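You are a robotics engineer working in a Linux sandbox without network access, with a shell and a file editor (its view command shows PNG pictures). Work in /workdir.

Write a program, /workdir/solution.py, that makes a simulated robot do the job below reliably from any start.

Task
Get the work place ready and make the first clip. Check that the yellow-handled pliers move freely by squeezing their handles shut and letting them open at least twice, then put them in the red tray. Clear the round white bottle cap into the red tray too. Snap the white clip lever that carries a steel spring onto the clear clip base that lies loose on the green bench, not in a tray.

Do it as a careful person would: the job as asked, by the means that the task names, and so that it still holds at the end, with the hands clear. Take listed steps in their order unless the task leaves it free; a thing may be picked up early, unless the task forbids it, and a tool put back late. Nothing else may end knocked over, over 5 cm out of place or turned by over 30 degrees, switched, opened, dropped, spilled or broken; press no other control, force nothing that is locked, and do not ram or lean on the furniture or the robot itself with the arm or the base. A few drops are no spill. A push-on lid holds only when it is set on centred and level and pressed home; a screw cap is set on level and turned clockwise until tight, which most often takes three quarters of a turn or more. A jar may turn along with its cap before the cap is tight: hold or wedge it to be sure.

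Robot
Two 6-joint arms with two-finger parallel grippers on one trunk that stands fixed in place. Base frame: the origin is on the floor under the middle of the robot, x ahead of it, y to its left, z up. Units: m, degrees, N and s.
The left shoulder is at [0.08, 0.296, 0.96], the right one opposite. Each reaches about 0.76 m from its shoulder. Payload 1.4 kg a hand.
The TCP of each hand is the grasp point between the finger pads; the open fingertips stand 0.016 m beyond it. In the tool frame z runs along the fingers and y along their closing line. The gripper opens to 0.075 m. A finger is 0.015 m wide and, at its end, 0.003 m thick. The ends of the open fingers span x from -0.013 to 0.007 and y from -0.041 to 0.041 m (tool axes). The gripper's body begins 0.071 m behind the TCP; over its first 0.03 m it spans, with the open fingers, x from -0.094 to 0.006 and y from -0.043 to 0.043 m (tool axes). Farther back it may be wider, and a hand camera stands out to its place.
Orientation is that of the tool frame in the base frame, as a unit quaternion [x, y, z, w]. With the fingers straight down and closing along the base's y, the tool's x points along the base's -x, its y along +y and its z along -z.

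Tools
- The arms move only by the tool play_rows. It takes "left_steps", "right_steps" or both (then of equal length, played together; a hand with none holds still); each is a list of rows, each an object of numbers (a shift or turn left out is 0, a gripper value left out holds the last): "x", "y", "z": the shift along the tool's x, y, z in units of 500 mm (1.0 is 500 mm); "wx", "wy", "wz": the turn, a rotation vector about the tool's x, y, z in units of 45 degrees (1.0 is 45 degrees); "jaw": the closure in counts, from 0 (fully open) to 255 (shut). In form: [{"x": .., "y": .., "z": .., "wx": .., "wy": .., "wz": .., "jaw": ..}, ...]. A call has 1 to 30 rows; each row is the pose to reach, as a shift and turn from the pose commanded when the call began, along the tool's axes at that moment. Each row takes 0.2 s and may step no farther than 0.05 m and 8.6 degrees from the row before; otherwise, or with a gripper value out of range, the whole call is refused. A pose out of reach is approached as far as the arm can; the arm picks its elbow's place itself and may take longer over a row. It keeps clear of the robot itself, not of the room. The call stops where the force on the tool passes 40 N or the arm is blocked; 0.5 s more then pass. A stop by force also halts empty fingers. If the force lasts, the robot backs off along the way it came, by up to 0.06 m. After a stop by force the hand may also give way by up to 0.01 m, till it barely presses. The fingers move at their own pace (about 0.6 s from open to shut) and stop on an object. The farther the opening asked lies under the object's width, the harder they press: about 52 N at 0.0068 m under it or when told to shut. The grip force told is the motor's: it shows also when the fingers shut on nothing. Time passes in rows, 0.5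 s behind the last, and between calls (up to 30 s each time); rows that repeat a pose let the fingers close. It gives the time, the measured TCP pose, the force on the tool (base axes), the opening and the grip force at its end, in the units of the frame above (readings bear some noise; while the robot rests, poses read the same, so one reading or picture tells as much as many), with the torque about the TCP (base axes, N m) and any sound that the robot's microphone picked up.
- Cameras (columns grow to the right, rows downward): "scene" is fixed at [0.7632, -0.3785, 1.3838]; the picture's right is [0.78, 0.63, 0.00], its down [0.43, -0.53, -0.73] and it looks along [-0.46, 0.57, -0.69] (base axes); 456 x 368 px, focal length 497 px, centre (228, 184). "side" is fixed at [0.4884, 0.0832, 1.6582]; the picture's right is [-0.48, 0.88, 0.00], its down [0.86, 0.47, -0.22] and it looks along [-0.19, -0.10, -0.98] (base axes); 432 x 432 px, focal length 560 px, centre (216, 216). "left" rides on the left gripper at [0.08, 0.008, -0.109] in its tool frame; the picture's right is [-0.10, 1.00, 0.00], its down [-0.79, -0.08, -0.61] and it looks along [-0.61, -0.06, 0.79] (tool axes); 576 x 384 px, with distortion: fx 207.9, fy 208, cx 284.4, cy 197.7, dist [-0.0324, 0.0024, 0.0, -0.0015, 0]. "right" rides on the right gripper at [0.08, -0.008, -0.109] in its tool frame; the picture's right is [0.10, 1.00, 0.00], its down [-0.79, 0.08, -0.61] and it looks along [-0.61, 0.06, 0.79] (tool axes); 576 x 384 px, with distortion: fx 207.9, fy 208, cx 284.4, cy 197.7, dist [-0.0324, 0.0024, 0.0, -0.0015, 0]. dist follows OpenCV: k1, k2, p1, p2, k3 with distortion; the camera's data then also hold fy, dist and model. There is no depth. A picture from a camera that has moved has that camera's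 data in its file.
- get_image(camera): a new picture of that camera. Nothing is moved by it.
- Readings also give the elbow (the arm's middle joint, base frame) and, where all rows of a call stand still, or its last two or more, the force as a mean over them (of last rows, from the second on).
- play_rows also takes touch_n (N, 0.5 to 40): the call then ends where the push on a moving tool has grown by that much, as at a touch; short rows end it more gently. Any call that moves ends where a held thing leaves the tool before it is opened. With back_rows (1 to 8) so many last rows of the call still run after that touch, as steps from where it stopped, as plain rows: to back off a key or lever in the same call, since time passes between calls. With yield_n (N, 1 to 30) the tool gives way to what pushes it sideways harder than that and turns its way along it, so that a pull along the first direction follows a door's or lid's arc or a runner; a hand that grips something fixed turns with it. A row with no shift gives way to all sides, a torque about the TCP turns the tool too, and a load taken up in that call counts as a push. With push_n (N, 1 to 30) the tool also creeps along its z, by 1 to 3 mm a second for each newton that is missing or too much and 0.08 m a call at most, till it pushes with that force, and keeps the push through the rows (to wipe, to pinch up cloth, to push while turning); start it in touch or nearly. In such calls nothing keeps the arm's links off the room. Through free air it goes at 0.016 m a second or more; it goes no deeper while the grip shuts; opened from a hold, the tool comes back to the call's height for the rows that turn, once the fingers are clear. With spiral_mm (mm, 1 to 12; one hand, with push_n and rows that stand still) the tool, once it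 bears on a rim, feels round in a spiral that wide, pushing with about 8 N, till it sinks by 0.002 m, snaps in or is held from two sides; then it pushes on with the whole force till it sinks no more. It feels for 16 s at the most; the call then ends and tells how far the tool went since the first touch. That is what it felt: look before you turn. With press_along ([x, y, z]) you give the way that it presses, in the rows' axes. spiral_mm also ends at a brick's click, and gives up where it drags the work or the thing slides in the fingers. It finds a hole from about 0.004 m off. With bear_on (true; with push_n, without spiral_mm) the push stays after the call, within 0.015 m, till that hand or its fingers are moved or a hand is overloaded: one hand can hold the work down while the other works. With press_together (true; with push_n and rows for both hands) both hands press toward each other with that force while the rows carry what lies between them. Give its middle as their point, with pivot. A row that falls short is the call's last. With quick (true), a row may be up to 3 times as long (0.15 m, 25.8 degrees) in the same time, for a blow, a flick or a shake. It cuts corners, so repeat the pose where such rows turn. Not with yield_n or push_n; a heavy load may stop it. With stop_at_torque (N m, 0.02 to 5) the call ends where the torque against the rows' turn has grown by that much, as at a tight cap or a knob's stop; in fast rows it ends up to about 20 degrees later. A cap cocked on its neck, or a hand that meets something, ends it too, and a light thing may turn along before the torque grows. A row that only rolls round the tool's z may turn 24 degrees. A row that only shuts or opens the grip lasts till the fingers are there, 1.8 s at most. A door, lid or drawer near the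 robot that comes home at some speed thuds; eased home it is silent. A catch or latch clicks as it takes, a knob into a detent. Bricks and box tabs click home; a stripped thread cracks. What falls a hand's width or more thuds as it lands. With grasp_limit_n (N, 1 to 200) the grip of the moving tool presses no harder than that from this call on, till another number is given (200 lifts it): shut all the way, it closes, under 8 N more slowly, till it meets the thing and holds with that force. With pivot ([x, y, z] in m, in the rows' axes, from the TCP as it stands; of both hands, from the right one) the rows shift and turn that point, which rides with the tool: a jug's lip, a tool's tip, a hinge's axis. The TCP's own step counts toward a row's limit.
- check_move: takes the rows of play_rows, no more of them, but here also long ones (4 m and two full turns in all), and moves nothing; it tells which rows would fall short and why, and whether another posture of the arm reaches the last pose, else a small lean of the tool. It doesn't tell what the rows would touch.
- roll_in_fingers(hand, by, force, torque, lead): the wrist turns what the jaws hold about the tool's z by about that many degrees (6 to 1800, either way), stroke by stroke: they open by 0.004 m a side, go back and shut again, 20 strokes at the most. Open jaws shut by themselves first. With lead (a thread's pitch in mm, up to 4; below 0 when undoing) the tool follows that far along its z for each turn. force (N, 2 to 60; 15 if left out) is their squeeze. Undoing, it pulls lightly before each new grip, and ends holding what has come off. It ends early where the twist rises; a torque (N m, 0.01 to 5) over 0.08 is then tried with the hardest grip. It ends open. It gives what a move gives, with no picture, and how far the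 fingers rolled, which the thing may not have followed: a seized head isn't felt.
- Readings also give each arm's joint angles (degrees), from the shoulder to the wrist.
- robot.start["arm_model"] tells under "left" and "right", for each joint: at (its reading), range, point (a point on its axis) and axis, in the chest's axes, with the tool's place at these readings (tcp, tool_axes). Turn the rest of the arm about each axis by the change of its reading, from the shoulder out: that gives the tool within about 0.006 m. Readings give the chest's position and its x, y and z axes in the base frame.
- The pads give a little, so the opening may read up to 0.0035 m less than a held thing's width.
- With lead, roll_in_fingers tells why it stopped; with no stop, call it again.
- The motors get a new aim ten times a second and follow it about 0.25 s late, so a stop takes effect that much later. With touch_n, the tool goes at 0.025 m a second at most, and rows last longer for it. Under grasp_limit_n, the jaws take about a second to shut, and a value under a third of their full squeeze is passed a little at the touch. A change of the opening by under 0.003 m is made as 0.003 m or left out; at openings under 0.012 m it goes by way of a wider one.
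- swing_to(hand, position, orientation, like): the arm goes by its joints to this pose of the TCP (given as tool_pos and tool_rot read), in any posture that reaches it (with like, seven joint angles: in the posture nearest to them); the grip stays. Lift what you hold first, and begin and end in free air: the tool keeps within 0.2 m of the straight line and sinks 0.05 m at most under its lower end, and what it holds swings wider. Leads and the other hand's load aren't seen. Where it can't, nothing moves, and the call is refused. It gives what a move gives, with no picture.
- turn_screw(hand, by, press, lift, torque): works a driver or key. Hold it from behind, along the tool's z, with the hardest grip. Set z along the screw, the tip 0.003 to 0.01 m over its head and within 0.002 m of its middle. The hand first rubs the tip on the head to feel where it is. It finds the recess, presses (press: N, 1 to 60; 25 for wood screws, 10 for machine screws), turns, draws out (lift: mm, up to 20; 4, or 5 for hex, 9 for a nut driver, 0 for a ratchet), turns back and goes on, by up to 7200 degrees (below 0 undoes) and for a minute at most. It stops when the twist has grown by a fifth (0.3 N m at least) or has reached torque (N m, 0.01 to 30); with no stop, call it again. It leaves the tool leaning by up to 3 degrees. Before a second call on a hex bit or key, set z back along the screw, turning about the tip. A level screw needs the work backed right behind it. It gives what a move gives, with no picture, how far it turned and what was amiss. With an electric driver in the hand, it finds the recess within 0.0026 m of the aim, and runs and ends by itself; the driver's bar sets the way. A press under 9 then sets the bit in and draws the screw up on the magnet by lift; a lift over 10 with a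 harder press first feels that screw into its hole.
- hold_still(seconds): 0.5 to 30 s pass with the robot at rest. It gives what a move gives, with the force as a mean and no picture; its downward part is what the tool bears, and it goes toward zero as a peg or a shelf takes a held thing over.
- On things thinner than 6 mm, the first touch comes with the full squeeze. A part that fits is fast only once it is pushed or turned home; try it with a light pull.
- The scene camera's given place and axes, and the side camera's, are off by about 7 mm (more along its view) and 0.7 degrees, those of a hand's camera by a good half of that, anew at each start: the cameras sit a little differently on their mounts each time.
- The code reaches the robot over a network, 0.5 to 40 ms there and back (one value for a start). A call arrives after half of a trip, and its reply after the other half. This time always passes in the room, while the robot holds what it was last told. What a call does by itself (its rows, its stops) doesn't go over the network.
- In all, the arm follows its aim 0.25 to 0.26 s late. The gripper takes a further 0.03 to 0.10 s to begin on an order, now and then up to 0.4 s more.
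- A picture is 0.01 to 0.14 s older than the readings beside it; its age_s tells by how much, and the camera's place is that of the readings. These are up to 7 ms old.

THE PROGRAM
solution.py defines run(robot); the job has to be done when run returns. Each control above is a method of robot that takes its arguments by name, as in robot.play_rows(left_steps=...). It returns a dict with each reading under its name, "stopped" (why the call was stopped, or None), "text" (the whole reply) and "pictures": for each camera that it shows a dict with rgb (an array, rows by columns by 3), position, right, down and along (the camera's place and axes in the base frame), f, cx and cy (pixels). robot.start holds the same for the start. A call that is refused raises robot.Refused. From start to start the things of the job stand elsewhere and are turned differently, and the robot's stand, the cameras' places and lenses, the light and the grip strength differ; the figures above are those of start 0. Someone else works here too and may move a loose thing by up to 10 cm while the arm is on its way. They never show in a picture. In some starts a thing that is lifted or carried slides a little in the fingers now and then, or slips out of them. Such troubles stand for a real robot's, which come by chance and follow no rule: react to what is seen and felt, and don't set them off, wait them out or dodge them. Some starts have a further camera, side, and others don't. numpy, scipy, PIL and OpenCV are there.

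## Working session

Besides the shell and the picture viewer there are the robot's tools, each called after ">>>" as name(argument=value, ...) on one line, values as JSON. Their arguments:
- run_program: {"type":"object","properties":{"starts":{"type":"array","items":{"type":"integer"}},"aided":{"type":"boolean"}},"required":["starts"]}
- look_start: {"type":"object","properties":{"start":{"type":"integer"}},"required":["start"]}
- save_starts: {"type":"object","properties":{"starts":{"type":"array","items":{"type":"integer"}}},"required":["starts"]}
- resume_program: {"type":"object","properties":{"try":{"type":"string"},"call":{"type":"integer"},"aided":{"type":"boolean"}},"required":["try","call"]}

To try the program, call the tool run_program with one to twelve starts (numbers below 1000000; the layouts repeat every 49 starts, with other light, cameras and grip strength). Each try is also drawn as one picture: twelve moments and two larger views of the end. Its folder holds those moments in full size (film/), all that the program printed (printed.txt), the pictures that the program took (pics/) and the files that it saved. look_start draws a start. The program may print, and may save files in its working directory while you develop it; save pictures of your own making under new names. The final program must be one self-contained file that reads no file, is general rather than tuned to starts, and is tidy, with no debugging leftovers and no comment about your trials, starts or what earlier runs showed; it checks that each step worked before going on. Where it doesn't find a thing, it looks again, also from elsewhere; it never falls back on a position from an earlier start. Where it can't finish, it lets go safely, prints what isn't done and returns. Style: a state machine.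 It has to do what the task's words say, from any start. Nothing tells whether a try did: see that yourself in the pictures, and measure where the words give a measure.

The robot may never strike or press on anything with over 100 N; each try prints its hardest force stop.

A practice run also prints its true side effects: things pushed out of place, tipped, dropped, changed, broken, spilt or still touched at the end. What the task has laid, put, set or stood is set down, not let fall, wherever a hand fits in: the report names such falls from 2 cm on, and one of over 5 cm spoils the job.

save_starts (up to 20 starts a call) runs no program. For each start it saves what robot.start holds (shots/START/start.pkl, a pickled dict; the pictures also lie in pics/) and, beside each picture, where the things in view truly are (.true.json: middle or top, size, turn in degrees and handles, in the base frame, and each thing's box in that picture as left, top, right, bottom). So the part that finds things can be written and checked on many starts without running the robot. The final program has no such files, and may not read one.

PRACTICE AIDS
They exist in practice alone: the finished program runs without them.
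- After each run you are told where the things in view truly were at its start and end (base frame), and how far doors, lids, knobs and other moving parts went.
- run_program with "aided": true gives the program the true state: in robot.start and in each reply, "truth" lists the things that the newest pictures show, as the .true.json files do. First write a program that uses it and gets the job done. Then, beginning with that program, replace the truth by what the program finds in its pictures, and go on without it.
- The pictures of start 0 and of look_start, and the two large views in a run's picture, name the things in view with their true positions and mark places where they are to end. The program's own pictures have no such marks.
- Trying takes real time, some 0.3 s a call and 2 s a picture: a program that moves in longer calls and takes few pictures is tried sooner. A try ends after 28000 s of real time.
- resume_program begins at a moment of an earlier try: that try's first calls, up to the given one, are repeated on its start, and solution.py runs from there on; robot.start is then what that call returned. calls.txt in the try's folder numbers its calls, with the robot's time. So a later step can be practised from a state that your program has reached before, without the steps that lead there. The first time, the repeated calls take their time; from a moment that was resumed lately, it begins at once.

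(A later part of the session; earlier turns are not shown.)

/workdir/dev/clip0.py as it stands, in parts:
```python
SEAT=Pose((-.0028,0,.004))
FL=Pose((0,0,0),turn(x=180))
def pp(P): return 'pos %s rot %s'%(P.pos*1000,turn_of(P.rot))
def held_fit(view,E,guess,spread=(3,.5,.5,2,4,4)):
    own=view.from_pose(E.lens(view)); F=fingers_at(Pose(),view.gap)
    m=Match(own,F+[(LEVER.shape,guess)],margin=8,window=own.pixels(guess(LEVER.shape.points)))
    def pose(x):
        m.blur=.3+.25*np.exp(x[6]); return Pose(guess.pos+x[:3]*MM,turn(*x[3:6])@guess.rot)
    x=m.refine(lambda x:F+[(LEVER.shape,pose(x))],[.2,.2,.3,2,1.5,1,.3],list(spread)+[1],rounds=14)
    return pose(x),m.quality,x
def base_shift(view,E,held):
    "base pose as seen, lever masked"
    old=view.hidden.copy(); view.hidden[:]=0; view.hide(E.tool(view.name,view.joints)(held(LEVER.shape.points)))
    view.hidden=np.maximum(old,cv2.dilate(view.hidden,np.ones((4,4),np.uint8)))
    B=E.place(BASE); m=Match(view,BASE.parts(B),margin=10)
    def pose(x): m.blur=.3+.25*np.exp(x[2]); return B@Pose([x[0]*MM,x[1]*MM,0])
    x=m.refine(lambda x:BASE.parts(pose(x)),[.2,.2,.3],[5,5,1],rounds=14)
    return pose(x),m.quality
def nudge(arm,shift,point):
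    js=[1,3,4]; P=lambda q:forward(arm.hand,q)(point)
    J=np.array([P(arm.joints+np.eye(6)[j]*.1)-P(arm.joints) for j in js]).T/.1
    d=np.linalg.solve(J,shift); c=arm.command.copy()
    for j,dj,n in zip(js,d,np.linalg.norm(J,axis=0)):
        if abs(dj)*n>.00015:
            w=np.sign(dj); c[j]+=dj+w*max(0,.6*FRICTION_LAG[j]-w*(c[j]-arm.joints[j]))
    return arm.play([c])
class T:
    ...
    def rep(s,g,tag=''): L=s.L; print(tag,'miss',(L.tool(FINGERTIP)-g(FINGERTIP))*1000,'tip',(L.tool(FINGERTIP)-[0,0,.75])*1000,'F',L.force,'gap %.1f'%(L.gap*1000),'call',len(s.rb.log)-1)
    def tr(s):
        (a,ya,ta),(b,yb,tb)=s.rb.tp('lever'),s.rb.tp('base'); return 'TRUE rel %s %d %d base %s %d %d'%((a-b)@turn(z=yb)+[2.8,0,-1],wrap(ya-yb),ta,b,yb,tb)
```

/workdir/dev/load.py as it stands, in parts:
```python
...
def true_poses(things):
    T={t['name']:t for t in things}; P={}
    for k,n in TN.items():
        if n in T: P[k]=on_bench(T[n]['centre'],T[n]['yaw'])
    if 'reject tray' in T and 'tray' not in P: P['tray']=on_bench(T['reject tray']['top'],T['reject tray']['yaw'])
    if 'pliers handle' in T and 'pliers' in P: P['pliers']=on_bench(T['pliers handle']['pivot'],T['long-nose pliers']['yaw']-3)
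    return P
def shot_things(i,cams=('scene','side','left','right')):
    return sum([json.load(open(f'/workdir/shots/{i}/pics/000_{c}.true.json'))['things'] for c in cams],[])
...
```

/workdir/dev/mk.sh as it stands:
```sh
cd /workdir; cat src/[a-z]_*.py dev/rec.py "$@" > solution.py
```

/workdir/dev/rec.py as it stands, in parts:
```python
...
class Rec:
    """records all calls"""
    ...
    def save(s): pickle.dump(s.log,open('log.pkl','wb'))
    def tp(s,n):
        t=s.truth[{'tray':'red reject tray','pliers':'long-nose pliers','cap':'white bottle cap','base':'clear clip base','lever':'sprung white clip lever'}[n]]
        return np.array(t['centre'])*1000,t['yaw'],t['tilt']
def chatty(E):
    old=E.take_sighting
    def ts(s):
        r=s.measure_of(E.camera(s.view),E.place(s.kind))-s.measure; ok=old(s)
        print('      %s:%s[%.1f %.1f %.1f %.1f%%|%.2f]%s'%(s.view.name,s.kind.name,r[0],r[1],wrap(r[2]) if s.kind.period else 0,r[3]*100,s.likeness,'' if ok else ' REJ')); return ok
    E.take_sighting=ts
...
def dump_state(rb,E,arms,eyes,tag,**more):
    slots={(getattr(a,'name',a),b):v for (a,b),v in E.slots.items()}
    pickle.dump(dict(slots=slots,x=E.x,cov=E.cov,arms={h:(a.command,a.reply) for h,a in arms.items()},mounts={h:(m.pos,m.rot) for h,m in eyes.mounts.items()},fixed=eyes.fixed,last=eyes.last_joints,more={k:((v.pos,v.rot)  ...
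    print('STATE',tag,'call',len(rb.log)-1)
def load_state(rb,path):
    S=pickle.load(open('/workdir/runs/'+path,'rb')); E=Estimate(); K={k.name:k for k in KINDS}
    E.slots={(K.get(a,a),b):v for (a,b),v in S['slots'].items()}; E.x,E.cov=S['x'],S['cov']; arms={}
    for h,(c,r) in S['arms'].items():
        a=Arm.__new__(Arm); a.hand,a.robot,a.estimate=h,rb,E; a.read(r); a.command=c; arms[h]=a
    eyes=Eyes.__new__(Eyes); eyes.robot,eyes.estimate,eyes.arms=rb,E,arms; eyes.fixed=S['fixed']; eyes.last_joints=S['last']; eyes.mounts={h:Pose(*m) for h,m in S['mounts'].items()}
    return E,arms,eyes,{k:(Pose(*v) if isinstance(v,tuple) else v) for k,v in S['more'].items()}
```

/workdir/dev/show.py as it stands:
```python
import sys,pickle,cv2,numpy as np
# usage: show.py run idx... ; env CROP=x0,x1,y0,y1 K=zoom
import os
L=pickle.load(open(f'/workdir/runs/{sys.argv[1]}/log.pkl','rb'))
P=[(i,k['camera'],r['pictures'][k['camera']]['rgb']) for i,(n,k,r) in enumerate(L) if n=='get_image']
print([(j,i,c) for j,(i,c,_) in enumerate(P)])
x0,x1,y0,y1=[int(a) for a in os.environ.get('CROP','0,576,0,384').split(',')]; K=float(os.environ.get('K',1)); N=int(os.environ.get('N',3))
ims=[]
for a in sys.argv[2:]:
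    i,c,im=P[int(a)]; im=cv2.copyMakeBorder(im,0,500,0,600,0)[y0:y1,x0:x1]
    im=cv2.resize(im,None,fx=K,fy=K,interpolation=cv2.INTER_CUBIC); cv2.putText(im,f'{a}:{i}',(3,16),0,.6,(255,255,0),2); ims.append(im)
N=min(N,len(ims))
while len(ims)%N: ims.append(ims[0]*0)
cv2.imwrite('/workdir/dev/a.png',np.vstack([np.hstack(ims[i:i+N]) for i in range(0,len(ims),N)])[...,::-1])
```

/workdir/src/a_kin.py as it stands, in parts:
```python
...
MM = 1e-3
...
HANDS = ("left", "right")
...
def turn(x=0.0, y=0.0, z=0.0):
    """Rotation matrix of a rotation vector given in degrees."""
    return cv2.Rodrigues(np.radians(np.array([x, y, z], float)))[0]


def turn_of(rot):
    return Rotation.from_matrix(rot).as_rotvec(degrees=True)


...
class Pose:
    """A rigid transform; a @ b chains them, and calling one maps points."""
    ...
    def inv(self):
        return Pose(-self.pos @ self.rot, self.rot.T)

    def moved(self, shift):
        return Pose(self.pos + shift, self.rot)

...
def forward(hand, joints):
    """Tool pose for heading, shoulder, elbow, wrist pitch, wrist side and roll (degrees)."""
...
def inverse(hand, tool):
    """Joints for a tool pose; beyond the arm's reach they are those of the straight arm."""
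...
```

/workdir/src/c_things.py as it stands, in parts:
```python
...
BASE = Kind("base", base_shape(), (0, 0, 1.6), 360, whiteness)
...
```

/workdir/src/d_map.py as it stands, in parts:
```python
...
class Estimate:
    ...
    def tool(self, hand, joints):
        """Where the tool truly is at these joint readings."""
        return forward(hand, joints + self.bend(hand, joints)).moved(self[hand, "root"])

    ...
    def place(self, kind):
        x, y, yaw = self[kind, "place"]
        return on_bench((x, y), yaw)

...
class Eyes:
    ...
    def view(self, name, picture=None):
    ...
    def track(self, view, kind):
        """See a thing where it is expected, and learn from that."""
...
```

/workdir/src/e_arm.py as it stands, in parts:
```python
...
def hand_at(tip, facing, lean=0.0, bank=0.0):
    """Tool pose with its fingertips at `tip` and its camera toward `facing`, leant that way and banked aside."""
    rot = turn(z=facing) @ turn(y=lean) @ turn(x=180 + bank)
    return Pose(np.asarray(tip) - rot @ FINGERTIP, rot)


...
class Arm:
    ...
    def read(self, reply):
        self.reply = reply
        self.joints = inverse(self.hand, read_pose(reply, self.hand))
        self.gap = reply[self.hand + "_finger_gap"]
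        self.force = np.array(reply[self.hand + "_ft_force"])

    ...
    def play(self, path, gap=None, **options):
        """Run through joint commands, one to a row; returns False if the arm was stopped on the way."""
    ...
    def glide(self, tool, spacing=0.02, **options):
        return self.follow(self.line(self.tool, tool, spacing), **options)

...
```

```bash
cd /workdir && cat > dev/s8.py <<'EOF'
def run(robot):
    rb=Rec(robot); E,arms,eyes,M=load_state(rb,'019_start3/state_behind.pkl'); L=arms['left']; t=T(rb,E,L); chatty(E)
    HINGE=np.array([-.0013,0,0])
    try:
        v=eyes.view('left'); guess=Pose([.0058,0,.0127],turn(x=180)@turn(y=-5.9))
        held,q,x=held_fit(v,E,guess,(3,.3,.3,.3,.3,1)); print('held',pp(FL@held),q,x)
        def over(dx,dy,h): return (E.place(BASE)@Pose([dx,dy,h])@SEAT)@held.inv()
        g=over(-.028,0,.010); L.glide(g); t.rep(g); v=eyes.view('left'); eyes.track(v,BASE); print(t.tr())
        g=over(0,0,.010); L.glide(g,spacing=.005); t.rep(g)
        def rel():
            v=eyes.view('left'); B,q=base_shift(v,E,held); r=(B@SEAT).inv()@L.tool@held
            e=r(HINGE)-HINGE; print(len(rb.log)-1,'rel',e*1000,turn_of(r.rot),'q %.2f'%q,'Fz',L.force[2],t.tr()); return e,B
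        for h in [8,7,6,6,6,5,5,5,4,4,4,3,3,2,2,1,1,0,0,0,0]:
            e,B=rel(); nudge(L,B.rot@(([0,0,h*MM]-e)*.7),held(HINGE))
        rel(); dump_state(rb,E,arms,eyes,'down',held=held)
    finally:
        rb.save()
EOF
sed -i 's/\.6\*FRICTION_LAG/.45*FRICTION_LAG/' dev/clip0.py; sh dev/mk.sh dev/clip0.py dev/s8.py
```

```text
(no output)
```

>>> resume_program(try="019_start3", call=30, aided=true)

```text
start 3: the program ran to its end; ended at 55 s after 47 calls; force stops 0; side effects: lever is still touched; picture: runs/020_start3/film.png
truly, at the start (base frame, m): pliers handle middle [0.347, 0.143, 0.755], turned to -0.0 degrees (shut 0.0, open 18.0); long-nose pliers middle [0.325, 0.157, 0.755], turned -109.0 degrees; reject tray top [0.491, -0.026, 0.754], turned -140.0 degrees; white bottle cap middle [0.576, -0.099, 0.755], turned -50.0 degrees; clear clip base middle [0.419, 0.057, 0.753], turned 157.0 degrees; sprung white clip lever middle [0.416, 0.161, 0.754], turned -135.0 degrees; red reject tray middle [0.491, -0.026, 0.764], turned -140.0 degrees; press lever middle [0.277, 0.531, 0.911], turned to -0.0 degrees (shut 0.0, open 42.0); small blue basket middle [0.548, 0.371, 0.801], turned 151.0 degrees; clip thumb lever middle [0.601, 0.073, 0.758], turned to -0.0 degrees (shut 0.0, open 8.0); spring press middle [0.281, 0.536, 0.789], turned 135.0 degrees; clip thumb lever middle [0.638, 0.107, 0.758], turned to -0.0 degrees (shut 0.0, open 8.0); finished spring clip middle [0.636, 0.105, 0.757], turned -132.0 degrees
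truly, at the end (base frame, m): pliers handle middle [0.347, 0.143, 0.755], turned to -0.0 degrees (shut 0.0, open 18.0); long-nose pliers middle [0.325, 0.157, 0.755], turned -109.0 degrees; reject tray top [0.491, -0.026, 0.754], turned -140.0 degrees; white bottle cap middle [0.576, -0.099, 0.755], turned -50.0 degrees; clear clip base middle [0.42, 0.056, 0.753], turned 157.0 degrees; steel clip spring middle [0.427, 0.054, 0.757], turned 159.0 degrees; sprung white clip lever middle [0.422, 0.055, 0.758], turned 159.0 degrees; red reject tray middle [0.491, -0.026, 0.764], turned -140.0 degrees; clip thumb lever middle [0.601, 0.073, 0.758], turned to -0.0 degrees (shut 0.0, open 8.0); finished spring clip middle [0.634, 0.037, 0.757], turned -127.0 degrees; clip thumb lever middle [0.635, 0.039, 0.758], turned to -0.0 degrees (shut 0.0, open 8.0); finished spring clip middle [0.636, 0.105, 0.757], turned -132.0 degrees; clip thumb lever middle [0.638, 0.107, 0.758], turned to -0.0 degrees (shut 0.0, open 8.0); yellow parts tray middle [0.653, 0.059, 0.759], turned 135.0 degrees; clip thumb lever middle [0.666, 0.009, 0.758], turned to -0.0 degrees (shut 0.0, open 8.0); finished spring clip middle [0.668, 0.073, 0.757], turned -138.0 degrees
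truly, parts that move: pliers handle turns from 0 (shut) to 18 (open) degrees: -0 at the start, -0 to -0 on the way, -0 at the end; press lever turns from 0 (shut) to 42 (open) degrees: -0 at the start, -0 to -0 on the way, -0 at the end; clip thumb lever turns from 0 (shut) to 8 (open) degrees: -0 at the start, -0 to -0 on the way, -0 at the end; clip thumb lever turns from 0 (shut) to 8 (open) degrees: -0 at the start, -0 to -0 on the way, -0 at the end; clip thumb lever turns from 0 (shut) to 8 (open) degrees: -0 at the start, -0 to -0 on the way, -0 at the end; clip thumb lever turns from 0 (shut) to 8 (open) degrees: -0 at the start, -0 to -0 on the way, -0 at the end; clip thumb lever turns from 0 (shut) to 8 (open) degrees: -0 at the start, -0 to -0 on the way, -0 at the end; clip thumb lever turns from 0 (shut) to 8 (open) degrees: -0 at the start, -0 to -0 on the way, -0 at the end
72] [-0.07 -0.12 -0.04] q 0.96 Fz 0.1 TRUE rel [1.49 0.53 7.  ] 2 3 base [419.  57. 753.] 157 0
9 rel [0.78 0.15 7.33] [-0.08 -0.12 -0.04] q 0.96 Fz -0.2 TRUE rel [0.57 0.14 7.  ] 2 3 base [419.  57. 753.] 157 0
11 rel [-4.    1.1   6.77] [ 0.11  1.   -0.15] q 0.96 Fz 1.1 TRUE rel [-3.37  1.73  7.  ] 2 2 base [419.  57. 753.] 157 0
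13 rel [-0.18  0.36  5.7 ] [-0.05  0.26 -0.05] q 0.96 Fz 2.2 TRUE rel [0.18 1.06 6.  ] 2 3 base [419.  57. 753.] 157 0
15 rel [ 2.59 -0.44  6.7 ] [-0.24 -0.38 -0.16] q 0.94 Fz -0.6 TRUE rel [2.8 0.  6. ] 2 3 base [419.  57. 753.] 157 0
17 rel [0.59 0.07 5.81] [-0.24  0.1  -0.16] q 0.96 Fz 0.8 TRUE rel [0.57 0.14 6.  ] 2 3 base [419.  57. 753.] 157 0
19 rel [-0.54  0.3   5.76] [-0.16  0.24 -0.16] q 0.95 Fz -0.1 TRUE rel [-0.74  0.67  6.  ] 2 3 base [419.  57. 753.] 157 0
21 rel [-0.74  0.36  5.86] [-0.16  0.24 -0.16] q 0.96 Fz 0.9 TRUE rel [-0.74  0.67  6.  ] 2 3 base [419.  57. 753.] 157 0
23 rel [0.33 0.13 5.34] [-0.21 -0.01 -0.16] q 0.96 Fz 0.8 TRUE rel [0.57 0.14 6.  ] 2 3 base [419.  57. 753.] 157 0
25 rel [0.58 0.13 4.5 ] [-0.3  -0.15 -0.15] q 0.94 Fz 1.8 TRUE rel [0.57 0.14 5.  ] 2 3 base [419.  57. 753.] 157 0
27 rel [0.19 0.2  4.  ] [-0.3  -0.15 -0.15] q 0.96 Fz 1.0 TRUE rel [0.57 0.14 3.  ] 2 3 base [419.  57. 754.] 157 1
29 rel [-0.08  0.32  3.21] [-0.3  -0.15 -0.15] q 0.95 Fz 1.4 TRUE rel [0.57 0.14 4.  ] 2 3 base [419.  57. 753.] 157 0
31 rel [-0.07  0.28  3.31] [-0.3  -0.15 -0.15] q 0.94 Fz 0.8 TRUE rel [0.57 0.14 4.  ] 2 3 base [419.  57. 753.] 157 1
33 rel [-0.09  0.28  3.21] [-0.3  -0.15 -0.15] q 0.94 Fz 1.2 TRUE rel [0.18 1.06 4.  ] 2 3 base [419.  57. 753.] 157 1
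35 rel [-0.22  0.04  3.3 ] [-0.46  0.05  0.08] q 0.94 Fz 2.4 TRUE rel [-0.35 -0.25  4.  ] 2 3 base [419.  57. 753.] 157 1
37 rel [-0.33  0.05  3.1 ] [-0.46  0.05  0.08] q 0.95 Fz 1.6 TRUE rel [-0.35 -0.25  4.  ] 2 3 base [419.  57. 753.] 157 1
39 rel [-0.46  0.05  2.8 ] [-0.46  0.06  0.08] q 0.94 Fz 2.5 TRUE rel [-0.35 -0.25  4.  ] 2 3 base [419.  56. 753.] 157 1
41 rel [-0.65 -0.21  2.41] [-0.46  0.06  0.08] q 0.95 Fz 3.9 TRUE rel [ 0.04 -1.17  4.  ] 2 3 base [419.  56. 753.] 157 1
43 rel [-0.63 -0.26  2.39] [-0.32 -0.03  0.08] q 0.95 Fz 4.4 TRUE rel [0.57 0.14 4.  ] 2 3 base [420.  56. 753.] 157 1
45 rel [-0.78 -0.26  2.12] [-0.26 -0.25  0.19] q 0.95 Fz 5.0 TRUE rel [0.57 0.14 4.  ] 2 3 base [420.  56. 753.] 157 1
47 rel [-0.59 -0.27  2.44] [-0.4  -0.16  0.08] q 0.96 Fz 4.7 TRUE rel [0.57 0.14 4.  ] 2 3 base [420.  56. 753.] 157 1
STATE down call 47
```

```bash
cd /workdir && tail -2 runs/020_start3/calls.txt && cat > dev/s9.py <<'EOF'
def run(robot):
    rb=Rec(robot); E,arms,eyes,M=load_state(rb,'020_start3/state_down.pkl'); L=arms['left']; t=T(rb,E,L); held=M['held']
    HINGE=np.array([-.0013,0,0])
    try:
        def rel():
            v=eyes.view('left'); B,q=base_shift(v,E,held); r=(B@SEAT).inv()@L.tool@held
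            e=r(HINGE)-HINGE; print(len(rb.log)-1,'rel',e*1000,'q %.2f'%q,'F',L.force,t.tr()); return e,B
        for i in range(12):
            c=forward('left',L.command); L.play([inverse('left',c.moved([0,0,-.002*k])) for k in (1,2)]); rel()
            print([l for l in L.reply['text'].split('\n') if not l.startswith(('left','right','time','chest'))])
    finally:
        rb.save()
EOF
sh dev/mk.sh dev/clip0.py dev/s9.py
```

```text
76 54.6 s play_rows
77 54.6 s get_image
```

>>> resume_program(try="020_start3", call=77, aided=true)

```text
start 3: the program ran to its end; ended at 67 s after 24 calls; force stops 0; side effects: lever is still touched; picture: runs/021_start3/film.png
truly, at the start (base frame, m): pliers handle middle [0.347, 0.143, 0.755], turned to -0.0 degrees (shut 0.0, open 18.0); long-nose pliers middle [0.325, 0.157, 0.755], turned -109.0 degrees; reject tray top [0.491, -0.026, 0.754], turned -140.0 degrees; white bottle cap middle [0.576, -0.099, 0.755], turned -50.0 degrees; clear clip base middle [0.419, 0.057, 0.753], turned 157.0 degrees; sprung white clip lever middle [0.416, 0.161, 0.754], turned -135.0 degrees; red reject tray middle [0.491, -0.026, 0.764], turned -140.0 degrees; press lever middle [0.277, 0.531, 0.911], turned to -0.0 degrees (shut 0.0, open 42.0); small blue basket middle [0.548, 0.371, 0.801], turned 151.0 degrees; clip thumb lever middle [0.601, 0.073, 0.758], turned to -0.0 degrees (shut 0.0, open 8.0); spring press middle [0.281, 0.536, 0.789], turned 135.0 degrees; clip thumb lever middle [0.638, 0.107, 0.758], turned to -0.0 degrees (shut 0.0, open 8.0); finished spring clip middle [0.636, 0.105, 0.757], turned -132.0 degrees
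truly, at the end (base frame, m): pliers handle middle [0.347, 0.143, 0.755], turned to -0.0 degrees (shut 0.0, open 18.0); long-nose pliers middle [0.325, 0.157, 0.755], turned -109.0 degrees; reject tray top [0.491, -0.026, 0.754], turned -140.0 degrees; white bottle cap middle [0.576, -0.099, 0.755], turned -50.0 degrees; clear clip base middle [0.423, 0.053, 0.753], turned 158.0 degrees; steel clip spring middle [0.43, 0.05, 0.753], turned 158.0 degrees; sprung white clip lever middle [0.426, 0.052, 0.754], turned 158.0 degrees; red reject tray middle [0.491, -0.026, 0.764], turned -140.0 degrees; clip thumb lever middle [0.601, 0.073, 0.758], turned to -0.0 degrees (shut 0.0, open 8.0); finished spring clip middle [0.634, 0.037, 0.757], turned -127.0 degrees; clip thumb lever middle [0.635, 0.039, 0.758], turned to -0.0 degrees (shut 0.0, open 8.0); finished spring clip middle [0.636, 0.105, 0.757], turned -132.0 degrees; clip thumb lever middle [0.638, 0.107, 0.758], turned to -0.0 degrees (shut 0.0, open 8.0); yellow parts tray middle [0.653, 0.059, 0.759], turned 135.0 degrees; clip thumb lever middle [0.666, 0.009, 0.758], turned to -0.0 degrees (shut 0.0, open 8.0); finished spring clip middle [0.668, 0.073, 0.757], turned -138.0 degrees
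truly, parts that move: pliers handle turns from 0 (shut) to 18 (open) degrees: -0 at the start, -0 to -0 on the way, -0 at the end; press lever turns from 0 (shut) to 42 (open) degrees: -0 at the start, -0 to -0 on the way, -0 at the end; clip thumb lever turns from 0 (shut) to 8 (open) degrees: -0 at the start, -0 to -0 on the way, -0 at the end; clip thumb lever turns from 0 (shut) to 8 (open) degrees: -0 at the start, -0 to -0 on the way, -0 at the end; clip thumb lever turns from 0 (shut) to 8 (open) degrees: -0 at the start, -0 to -0 on the way, -0 at the end; clip thumb lever turns from 0 (shut) to 8 (open) degrees: -0 at the start, -0 to -0 on the way, -0 at the end
2 rel [-0.83 -0.26  2.01] q 0.95 F [-3.3  2.2  5.7] TRUE rel [0.57 0.14 3.  ] 2 3 base [420.  56. 753.] 157 2
[]
4 rel [-1.16 -0.22  1.42] q 0.96 F [-3.9  2.8  7.3] TRUE rel [0.57 0.14 3.  ] 2 3 base [420.  56. 753.] 157 2
[]
6 rel [-1.31 -0.17  1.02] q 0.95 F [-4.3  3.3  9.5] TRUE rel [0.57 0.14 3.  ] 2 3 base [420.  56. 753.] 157 2
[]
8 rel [-2.07  0.16 -1.25] q 0.96 F [-2.7  1.9  9.9] TRUE rel [-0.36 -0.2   1.  ] 1 3 base [421.  55. 753.] 158 1
[]
10 rel [-2.26  0.23 -1.57] q 0.96 F [-3.9  1.9 10.4] TRUE rel [-0.36 -0.2   1.  ] 1 3 base [421.  55. 753.] 158 2
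[]
12 rel [-2.38  0.14 -1.92] q 0.96 F [-4.6  2.7 13.2] TRUE rel [-0.73  0.73  1.  ] 1 3 base [421.  55. 753.] 158 1
[]
14 rel [-2.6   0.19 -2.44] q 0.95 F [-5.3  4.4 14.4] TRUE rel [-0.36 -0.2   1.  ] 1 2 base [421.  54. 753.] 158 1
[]
16 rel [-2.26  0.17 -3.51] q 0.96 F [-6.2  3.3 15.7] TRUE rel [0.57 0.18 0.  ] 0 1 base [422.  54. 753.] 158 1
['heard: snap']
18 rel [-2.58  0.25 -4.13] q 0.96 F [-3.8  3.3 17. ] TRUE rel [-0.73  0.73  0.  ] 0 1 base [422.  54. 753.] 158 1
[]
20 rel [-2.73  0.31 -4.41] q 0.96 F [-6.   4.5 18.1] TRUE rel [0.57 0.18 0.  ] 0 1 base [423.  53. 753.] 158 1
[]
22 rel [-3.25  0.35 -4.71] q 0.94 F [-5.6  3.8 18.8] TRUE rel [0.57 0.18 0.  ] 0 1 base [423.  53. 753.] 158 1
[]
24 rel [-4.05  0.43 -5.09] q 0.89 F [-1.5  2.1 22.2] TRUE rel [-0.36 -0.2   0.  ] 0 1 base [423.  53. 753.] 158 1
[]
```

```bash
cd /workdir && head -8 runs/021_start3/printed.txt; CROP=245,320,130,230 K=5 N=4 python dev/show.py 021_start3 0 2 4 6 8 9 10 11
```

```text
2 rel [-0.83 -0.26  2.01] q 0.95 F [-3.3  2.2  5.7] TRUE rel [0.57 0.14 3.  ] 2 3 base [420.  56. 753.] 157 2
[]
4 rel [-1.16 -0.22  1.42] q 0.96 F [-3.9  2.8  7.3] TRUE rel [0.57 0.14 3.  ] 2 3 base [420.  56. 753.] 157 2
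[]
6 rel [-1.31 -0.17  1.02] q 0.95 F [-4.3  3.3  9.5] TRUE rel [0.57 0.14 3.  ] 2 3 base [420.  56. 753.] 157 2
[]
8 rel [-2.07  0.16 -1.25] q 0.96 F [-2.7  1.9  9.9] TRUE rel [-0.36 -0.2   1.  ] 1 3 base [421.  55. 753.] 158 1
[]
[(0, 2, 'left'), (1, 4, 'left'), (2, 6, 'left'), (3, 8, 'left'), (4, 10, 'left'), (5, 12, 'left'), (6, 14, 'left'), (7, 16, 'left'), (8, 18, 'left'), (9, 20, 'left'), (10, 22, 'left'), (11, 24, 'left')]
```

View /workdir/dev/a.png

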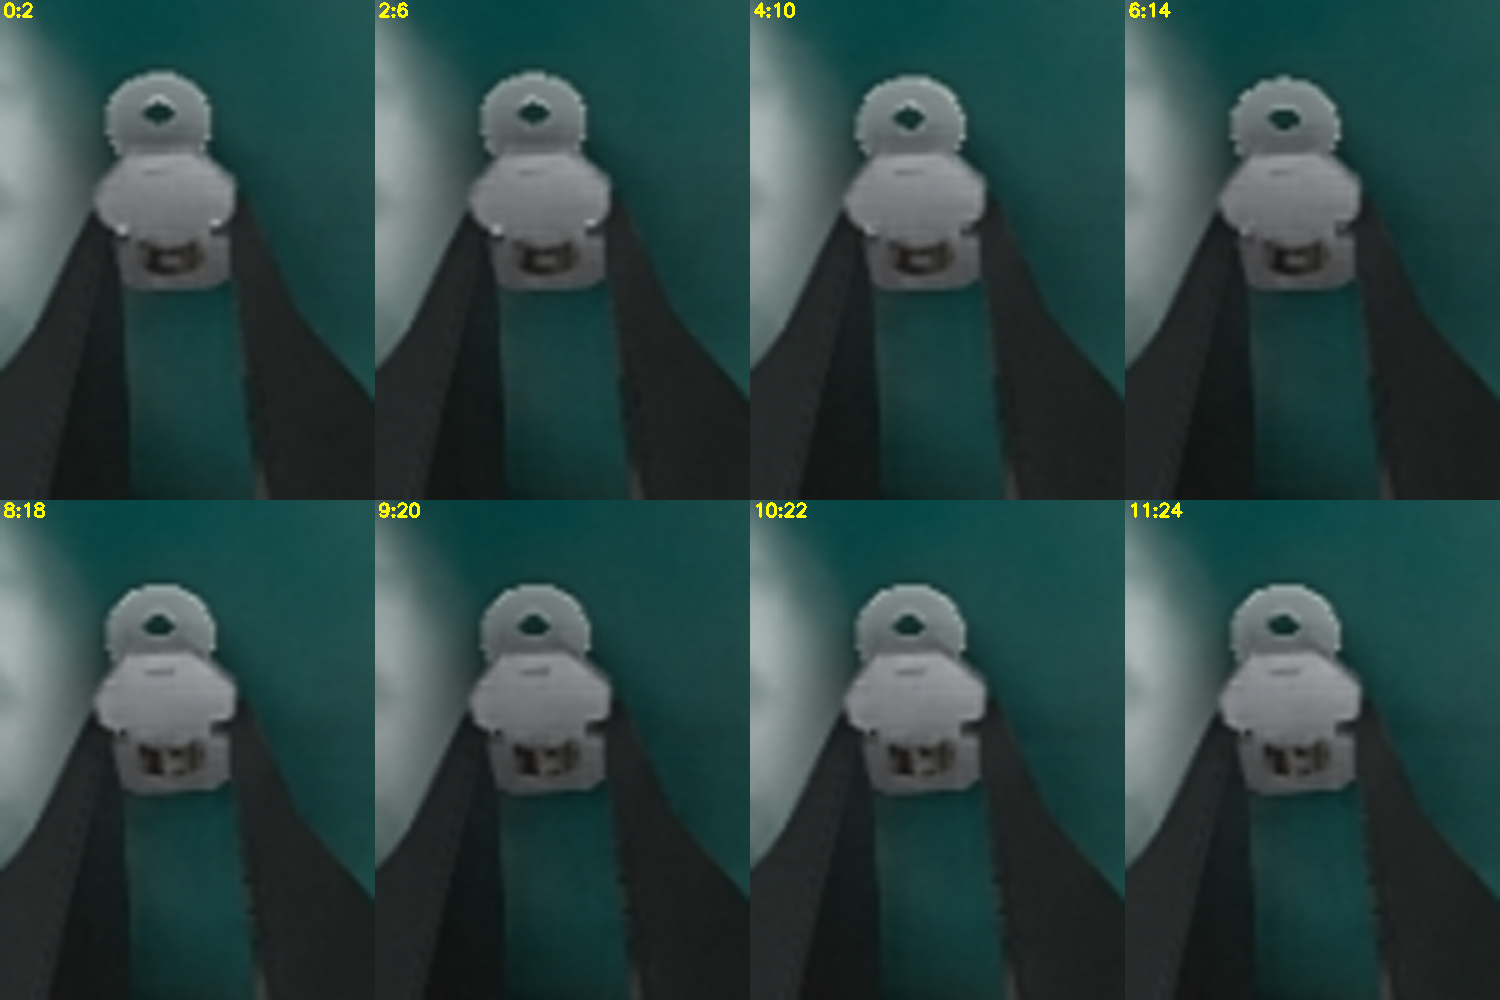

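```bash
cd /workdir && cat > dev/reach.py <<'EOF'
exec(open('/workdir/dev/load.py').read())
TP=[true_poses(shot_things(i)) for i in range(49)]
pickle.dump([{k:(p.pos,p.yaw) for k,p in P.items()} for P in TP],open('dev/tp.pkl','wb'))
def ok(h,t,el=45):
    q=inverse(h,t); return q[2]>=el and abs(q[3])<85 and abs(q[5])<112 and q[1]<110
def minbank(h,tip,facing,leans,el=45):
    for b in sorted(range(-30,31,2),key=abs):
        L=[l for l in leans if ok(h,hand_at(tip,facing,l,b),el)]
        if L: return '%3d(%d..%d)'%(b,L[0],L[-1])
    return '  -'
for i,P in enumerate(TP):
    if 'lever' not in P or 'base' not in P: print(i,'missing',P.keys()); continue
    l,b=P['lever'],P['base']
    print('%2d lever %.2f %5.2f'%(i,*l.pos[:2]),*['%-12s'%minbank(h,l([-.008,0,.003]),l.yaw,range(15,46,5)) for h in HANDS],
      '| base %.2f %5.2f %4d'%(*b.pos[:2],b.yaw),*['%-12s'%minbank(h,b([-.01,0,.003]),b.yaw+f,range(-20,41,5)) for f in (0,180) for h in HANDS])
EOF
python dev/reach.py
```

```text
 0 lever 0.49  0.16   0(15..45)    0(40..45)  | base 0.52  0.10  178   0(10..40)   -4(40..40)    -            -         
 1 lever 0.45  0.20   0(15..45)    0(40..45)  | base 0.54  0.10 -119   2(10..40)    2(40..40)   -2(-20..5)    -         
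 2 lever 0.45  0.13   0(15..45)    0(30..45)  | base 0.47 -0.03  133   0(20..40)    0(-5..40)    -            0(-20..25)
 3 lever 0.42  0.16   0(15..45)    0(30..45)  | base 0.42  0.06  157   0(-5..40)    0(10..40)    -            0(-20..5) 
 4 lever 0.49  0.16   0(15..45)    0(40..45)  | base 0.64  0.01   54 -30(-20..-5)   -           28(40..40)    8(40..40) 
 5 lever 0.45  0.13   0(15..45)    0(30..45)  | base 0.39  0.15   89   0(-20..40)   -            0(-20..5)    0(20..40) 
 6 lever 0.42  0.09   0(15..45)    0(15..45)  | base 0.51  0.02   58  -6(-10..35)   -            6(-15..30)   0(20..40) 
 7 lever 0.49  0.16   0(15..45)    0(40..45)  | base 0.47  0.08 -139   0(-10..40)   0(25..40)    0(-20..10)   -         
 8 lever 0.42  0.16   0(15..45)    0(30..45)  | base 0.55  0.04  155   0(25..40)   -6(40..40)    -            -         
 9 lever 0.45  0.13   0(15..45)    0(30..45)  | base 0.50  0.04 -132   0(15..40)    0(25..40)    0(-20..5)    -         
10 lever 0.45  0.13   0(15..45)    0(30..45)  | base 0.49  0.01  -35   -            0(-20..-5)   0(10..40)    0(25..40) 
11 lever 0.45  0.06   0(15..45)    0(15..45)  | base 0.39  0.02 -179   0(-10..40)   0(-5..40)   30(-20..-20) -28(-20..-20)
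12 lever 0.42  0.09   0(15..45)    0(15..45)  | base 0.44  0.02  159   0(5..40)     0(10..40)    -            0(-20..-15)
13 lever 0.52  0.13   0(15..45)    0(40..45)  | base 0.56  0.10   79  -2(30..40)    -            2(-20..-15)   6(40..40) 
14 lever 0.61  0.17   0(25..45)    -          | base 0.56 -0.01  156   0(30..40)    0(40..40)    -            -         
15 lever 0.42  0.09   0(15..45)    0(15..45)  | base 0.53 -0.07 -179   0(40..40)    0(15..40)    -            -         
16 lever 0.52  0.13   0(15..45)    0(40..45)  | base 0.60  0.07  -73   -           26(40..40)    0(35..40)  -28(-20..-15)
17 lever 0.42  0.09   0(15..45)    0(15..45)  | base 0.39  0.07   39   0(-20..25)   -            0(-20..40)   0(5..40)  
18 lever 0.42  0.16   0(15..45)    0(30..45)  | base 0.41  0.19  -63 -14(-20..-20)   8(40..40)    0(-20..40)   -         
19 lever 0.49  0.16   0(15..45)    0(40..45)  | base 0.58  0.05   17   -            -            0(30..40)    0(35..40) 
20 lever 0.42  0.16   0(15..45)    0(30..45)  | base 0.40  0.14   64   0(-20..40)   -            0(-20..40)   0(20..40) 
21 lever 0.45  0.13   0(15..45)    0(30..45)  | base 0.49 -0.07 -180   0(30..40)    0(10..40)    -            -         
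22 lever 0.49  0.16   0(15..45)    0(40..45)  | base 0.46  0.09  145   0(0..40)    -6(30..40)    -            6(-20..-15)
23 lever 0.45  0.13   0(15..45)    0(30..45)  | base 0.39  0.10   21   4(-20..-20)   -            0(-20..40)   0(10..40) 
24 lever 0.49  0.16   0(15..45)    0(40..45)  | base 0.44  0.17 -165   0(-15..40)   0(40..40)    -            -         
25 lever 0.45  0.20   0(15..45)    0(40..45)  | base 0.55  0.04 -169   0(25..40)    0(35..40)    -            -         
26 lever 0.45  0.06   0(15..45)    0(15..45)  | base 0.51 -0.05  -37   -            0(-20..10)   0(20..40)    0(10..40) 
27 lever 0.45  0.13   0(15..45)    0(30..45)  | base 0.40  0.13 -136   0(-20..40)   0(20..40)    0(-20..10)   -         
28 lever 0.45  0.13   0(15..45)    0(30..45)  | base 0.43  0.15 -158   0(-20..40)   0(30..40)   24(-20..-20)   -         
29 lever 0.45  0.13   0(15..45)    0(30..45)  | base 0.51  0.03  -72   -            4(40..40)    0(15..40)   -6(-20..-10)
30 lever 0.45  0.13   0(15..45)    0(30..45)  | base 0.43  0.16  143   0(-15..40) -18(10..40)    -           18(-10..10)
31 lever 0.49  0.16   0(15..45)    0(40..45)  | base 0.52  0.15  174   0(5..40)   -16(40..40)    -            -         
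32 lever 0.49  0.09   0(15..45)    0(30..45)  | base 0.45  0.04   40   0(-20..25)   -            0(-20..40)   0(10..40) 
33 lever 0.45  0.13   0(15..45)    0(30..45)  | base 0.40  0.15  -86   0(-20..0)    0(30..40)    0(-20..40)   -         
34 lever 0.52  0.13   0(15..45)    0(40..45)  | base 0.54  0.04 -139   0(35..40)    0(30..40)    0(-20..-15)   -         
35 lever 0.45  0.20   0(15..45)    0(40..45)  | base 0.39  0.20  111   0(-20..40)   -           -6(-20..-20)   2(40..40) 
36 lever 0.42  0.16   0(15..45)    0(30..45)  | base 0.45  0.07  -65   -            0(30..40)    0(-5..40)    0(-20..-15)
37 lever 0.49  0.09   0(15..45)    0(30..45)  | base 0.46  0.03  139   0(10..40)    0(20..40)    -            0(-20..-5)
38 lever 0.42  0.16   0(15..45)    0(30..45)  | base 0.51  0.02   90   0(20..40)    -           -4(-20..-20)   0(25..40) 
39 lever 0.49  0.09   0(15..45)    0(30..45)  | base 0.43  0.12  -70 -22(-20..-20)   0(35..40)    0(-20..40)   0(-20..-20)
40 lever 0.45  0.06   0(15..45)    0(15..45)  | base 0.47 -0.03   31   0(-20..0)    -            0(20..40)    0(5..40)  
41 lever 0.45  0.13   0(15..45)    0(30..45)  | base 0.48  0.01  -48   -            2(-15..10)   0(10..40)   -2(10..35) 
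42 lever 0.42  0.16   0(15..45)    0(30..45)  | base 0.50  0.01 -148   0(25..40)    0(20..40)    0(-20..-5)   -         
43 lever 0.45  0.06   0(15..45)    0(15..45)  | base 0.48  0.02   34   0(-20..10)   -            0(10..40)    0(15..40) 
44 lever 0.56  0.12   0(20..45)  -10(45..45)  | base 0.56  0.02 -114  14(-20..20)   0(35..40)  -14(0..40)     -         
45 lever 0.45  0.13   0(15..45)    0(30..45)  | base 0.50  0.09  104   0(5..40)    -6(-20..-15) -20(-20..-20)   4(40..40) 
46 lever 0.45  0.13   0(15..45)    0(30..45)  | base 0.39  0.14 -151   0(-20..40)   0(20..40)    0(-20..-20)   -         
47 lever 0.45  0.13   0(15..45)    0(30..45)  | base 0.51  0.09 -179   0(10..40)    0(40..40)    -            -         
48 lever 0.42  0.09   0(15..45)    0(15..45)  | base 0.50 -0.01   34   0(-20..-10)   -            0(25..40)    0(15..40) 
```

```bash
cd /workdir && cat dev/e4.py dev/e5.py; tail -25 runs/008_start7/printed.txt | cut -c1-200; tail -25 runs/009_start9/printed.txt | cut -c1-200; grep -l heard runs/*/printed.txt
```

```text
def run(robot):
    b=Bot(robot)
    try:
        b.go('right',*fk('right',[20,10,90,60,0,0]))
        p=np.array([.38,.03,.87])
        b.go('left',p,down(-45),jaw=194,hold=3)
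        for back,dz in ((.09,.03),(.06,.03),(.045,.02)):
            q=p-back*np.array([.707,.707,0])+[0,0,dz]
            b.go('right',q,down(45,50),hold=1); b.pic('right')
        b.pic('left')
        for j in (0,64,128,255):
            r=b.go('left',p,down(-45),jaw=j,hold=3); print(j,r['left_finger_gap']); b.pic('left')
        b.go('right',p-.13*np.array([.707,.707,0])+[0,0,.03],down(45,50),hold=1)
        b.go('left',p,down(-135),jaw=0,hold=3); b.pic('right')
        b.go('left',p,down(-135),jaw=194,hold=3); b.pic('right'); b.pic('scene')
    finally:
        b.save()
def run(robot):
    b=Bot(robot); h='left'
    def qm(): return ik(h,*b.pose(h))
    try:
        b.go('right',*fk('right',[-10,10,90,80,0,0]))
        for p,R in ((np.array([.44,.08,.80]),down(10,8)),):
            q=ik(h,p,R); b.go(h,p+[0,0,.03],R)
            dz=ik(h,p+[0,0,.02],R)-q; print('q',q,'dz',dz)
            rng=np.random.default_rng(1)
            print('consistent approach')
            for i in range(8):
                d=rng.uniform(-1,1,6)*.1*(i>2)
                off=np.array([1,*(np.sign(dz[1:4])*np.maximum(abs(dz[1:4]),2.)),1.5,1.5])
                P=[fk(h,q+d+off*a) for a in (1,1,.6,.3,.1,0)]
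                b.play(h,P); print(qm()-q-d,*b.err(h,*P[-1]))
                e=fk(h,q+d); P=b.line(h,e[0]-[0,0,.005],e[1],n=4); b.play(h,P); print('      then down',*b.err(h,*P[-1]))
            print('dither')
            for i in range(8):
                s=rng.choice([-1,1],6); b.play(h,[fk(h,q+s*1.2)]*2)
                amp=np.array([.4,1.,1.,.6,.6,.6])
                P=[fk(h,q+amp*a) for a in (1.2,-1.1,1,-.9,.8,-.7,.6,-.5,.4,-.3,.2,-.1,0)]
                b.play(h,P); print(qm()-q,*b.err(h,*P[-1]))
            print('joint hysteresis')
            b.play(h,[fk(h,q-1.5)]*2)
            for a in list(np.arange(-1.2,1.3,.2))+list(np.arange(1.0,-1.3,-.2)):
                b.play(h,[fk(h,q+a)]); print('%.1f'%a,qm()-q)
    finally:
        b.save()
   !! None ['right hand out of reach, approached as far as the arm can: row 3 (row 3: the arm would meet the other arm; short by 0.035 m and 7.0 degrees)']
   !! None ['right hand out of reach, approached as far as the arm can: row 1 (row 1: the arm would meet the other arm; short by 0.04 m and 8.0 degrees)']
   !! None ['right hand out of reach, approached as far as the arm can: row 1 (row 1: the arm would meet the other arm; short by 0.046 m and 8.0 degrees)']
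0 0.0747
64 0.0558
128 0.0378
255 0.0
-1.2 [-1.27 -0.32 -0.9  -1.43 -1.   -1.17]
-1.0 [-1.14 -0.29 -0.48 -1.82 -0.9  -0.96]
-0.8 [-0.89 -0.29 -0.56 -1.24 -0.98 -0.96]
-0.6 [-0.64 -0.27 -0.41 -1.09 -0.93 -0.97]
-0.4 [-0.53 -0.22 -0.01 -0.92 -0.8  -0.84]
-0.2 [-0.36 -0.29  0.31 -0.81 -0.46 -0.44]
-0.0 [-0.18 -0.35  0.49 -0.61 -0.4  -0.27]
0.2 [ 0.01 -0.34  0.59 -0.67 -0.32 -0.35]
0.4 [ 0.11 -0.19  0.64 -0.28  0.15  0.13]
0.6 [0.36 0.08 0.48 0.38 0.06 0.36]
0.8 [0.56 0.2  1.18 0.56 0.35 0.55]
1.0 [0.68 0.3  1.26 0.73 0.68 0.67]
1.2 [0.94 0.29 1.27 0.76 0.92 0.86]
1.0 [0.83 0.33 1.19 0.97 0.96 0.86]
0.8 [0.62 0.4  0.97 0.9  0.84 0.84]
0.6 [0.74 0.21 1.14 0.69 0.7  0.71]
0.4 [0.45 0.35 0.43 0.7  0.68 0.74]
0.2 [0.3  0.26 0.41 0.52 0.45 0.42]
0.0 [ 0.29  0.35 -0.08  0.47  0.2   0.43]
-0.2 [ 0.    0.22 -0.02  0.1  -0.06  0.13]
-0.4 [-0.21  0.13  0.15 -0.56 -0.11 -0.25]
-0.6 [-0.48  0.12 -0.56 -0.59 -0.42 -0.45]
-0.8 [-0.81  0.12 -0.7  -0.63 -0.26 -0.25]
-1.0 [-0.97 -0.09 -0.61 -0.77 -0.66 -0.65]
-1.2 [-1.03 -0.27 -0.94 -1.02 -0.98 -0.7 ]
runs/021_start3/printed.txt
```

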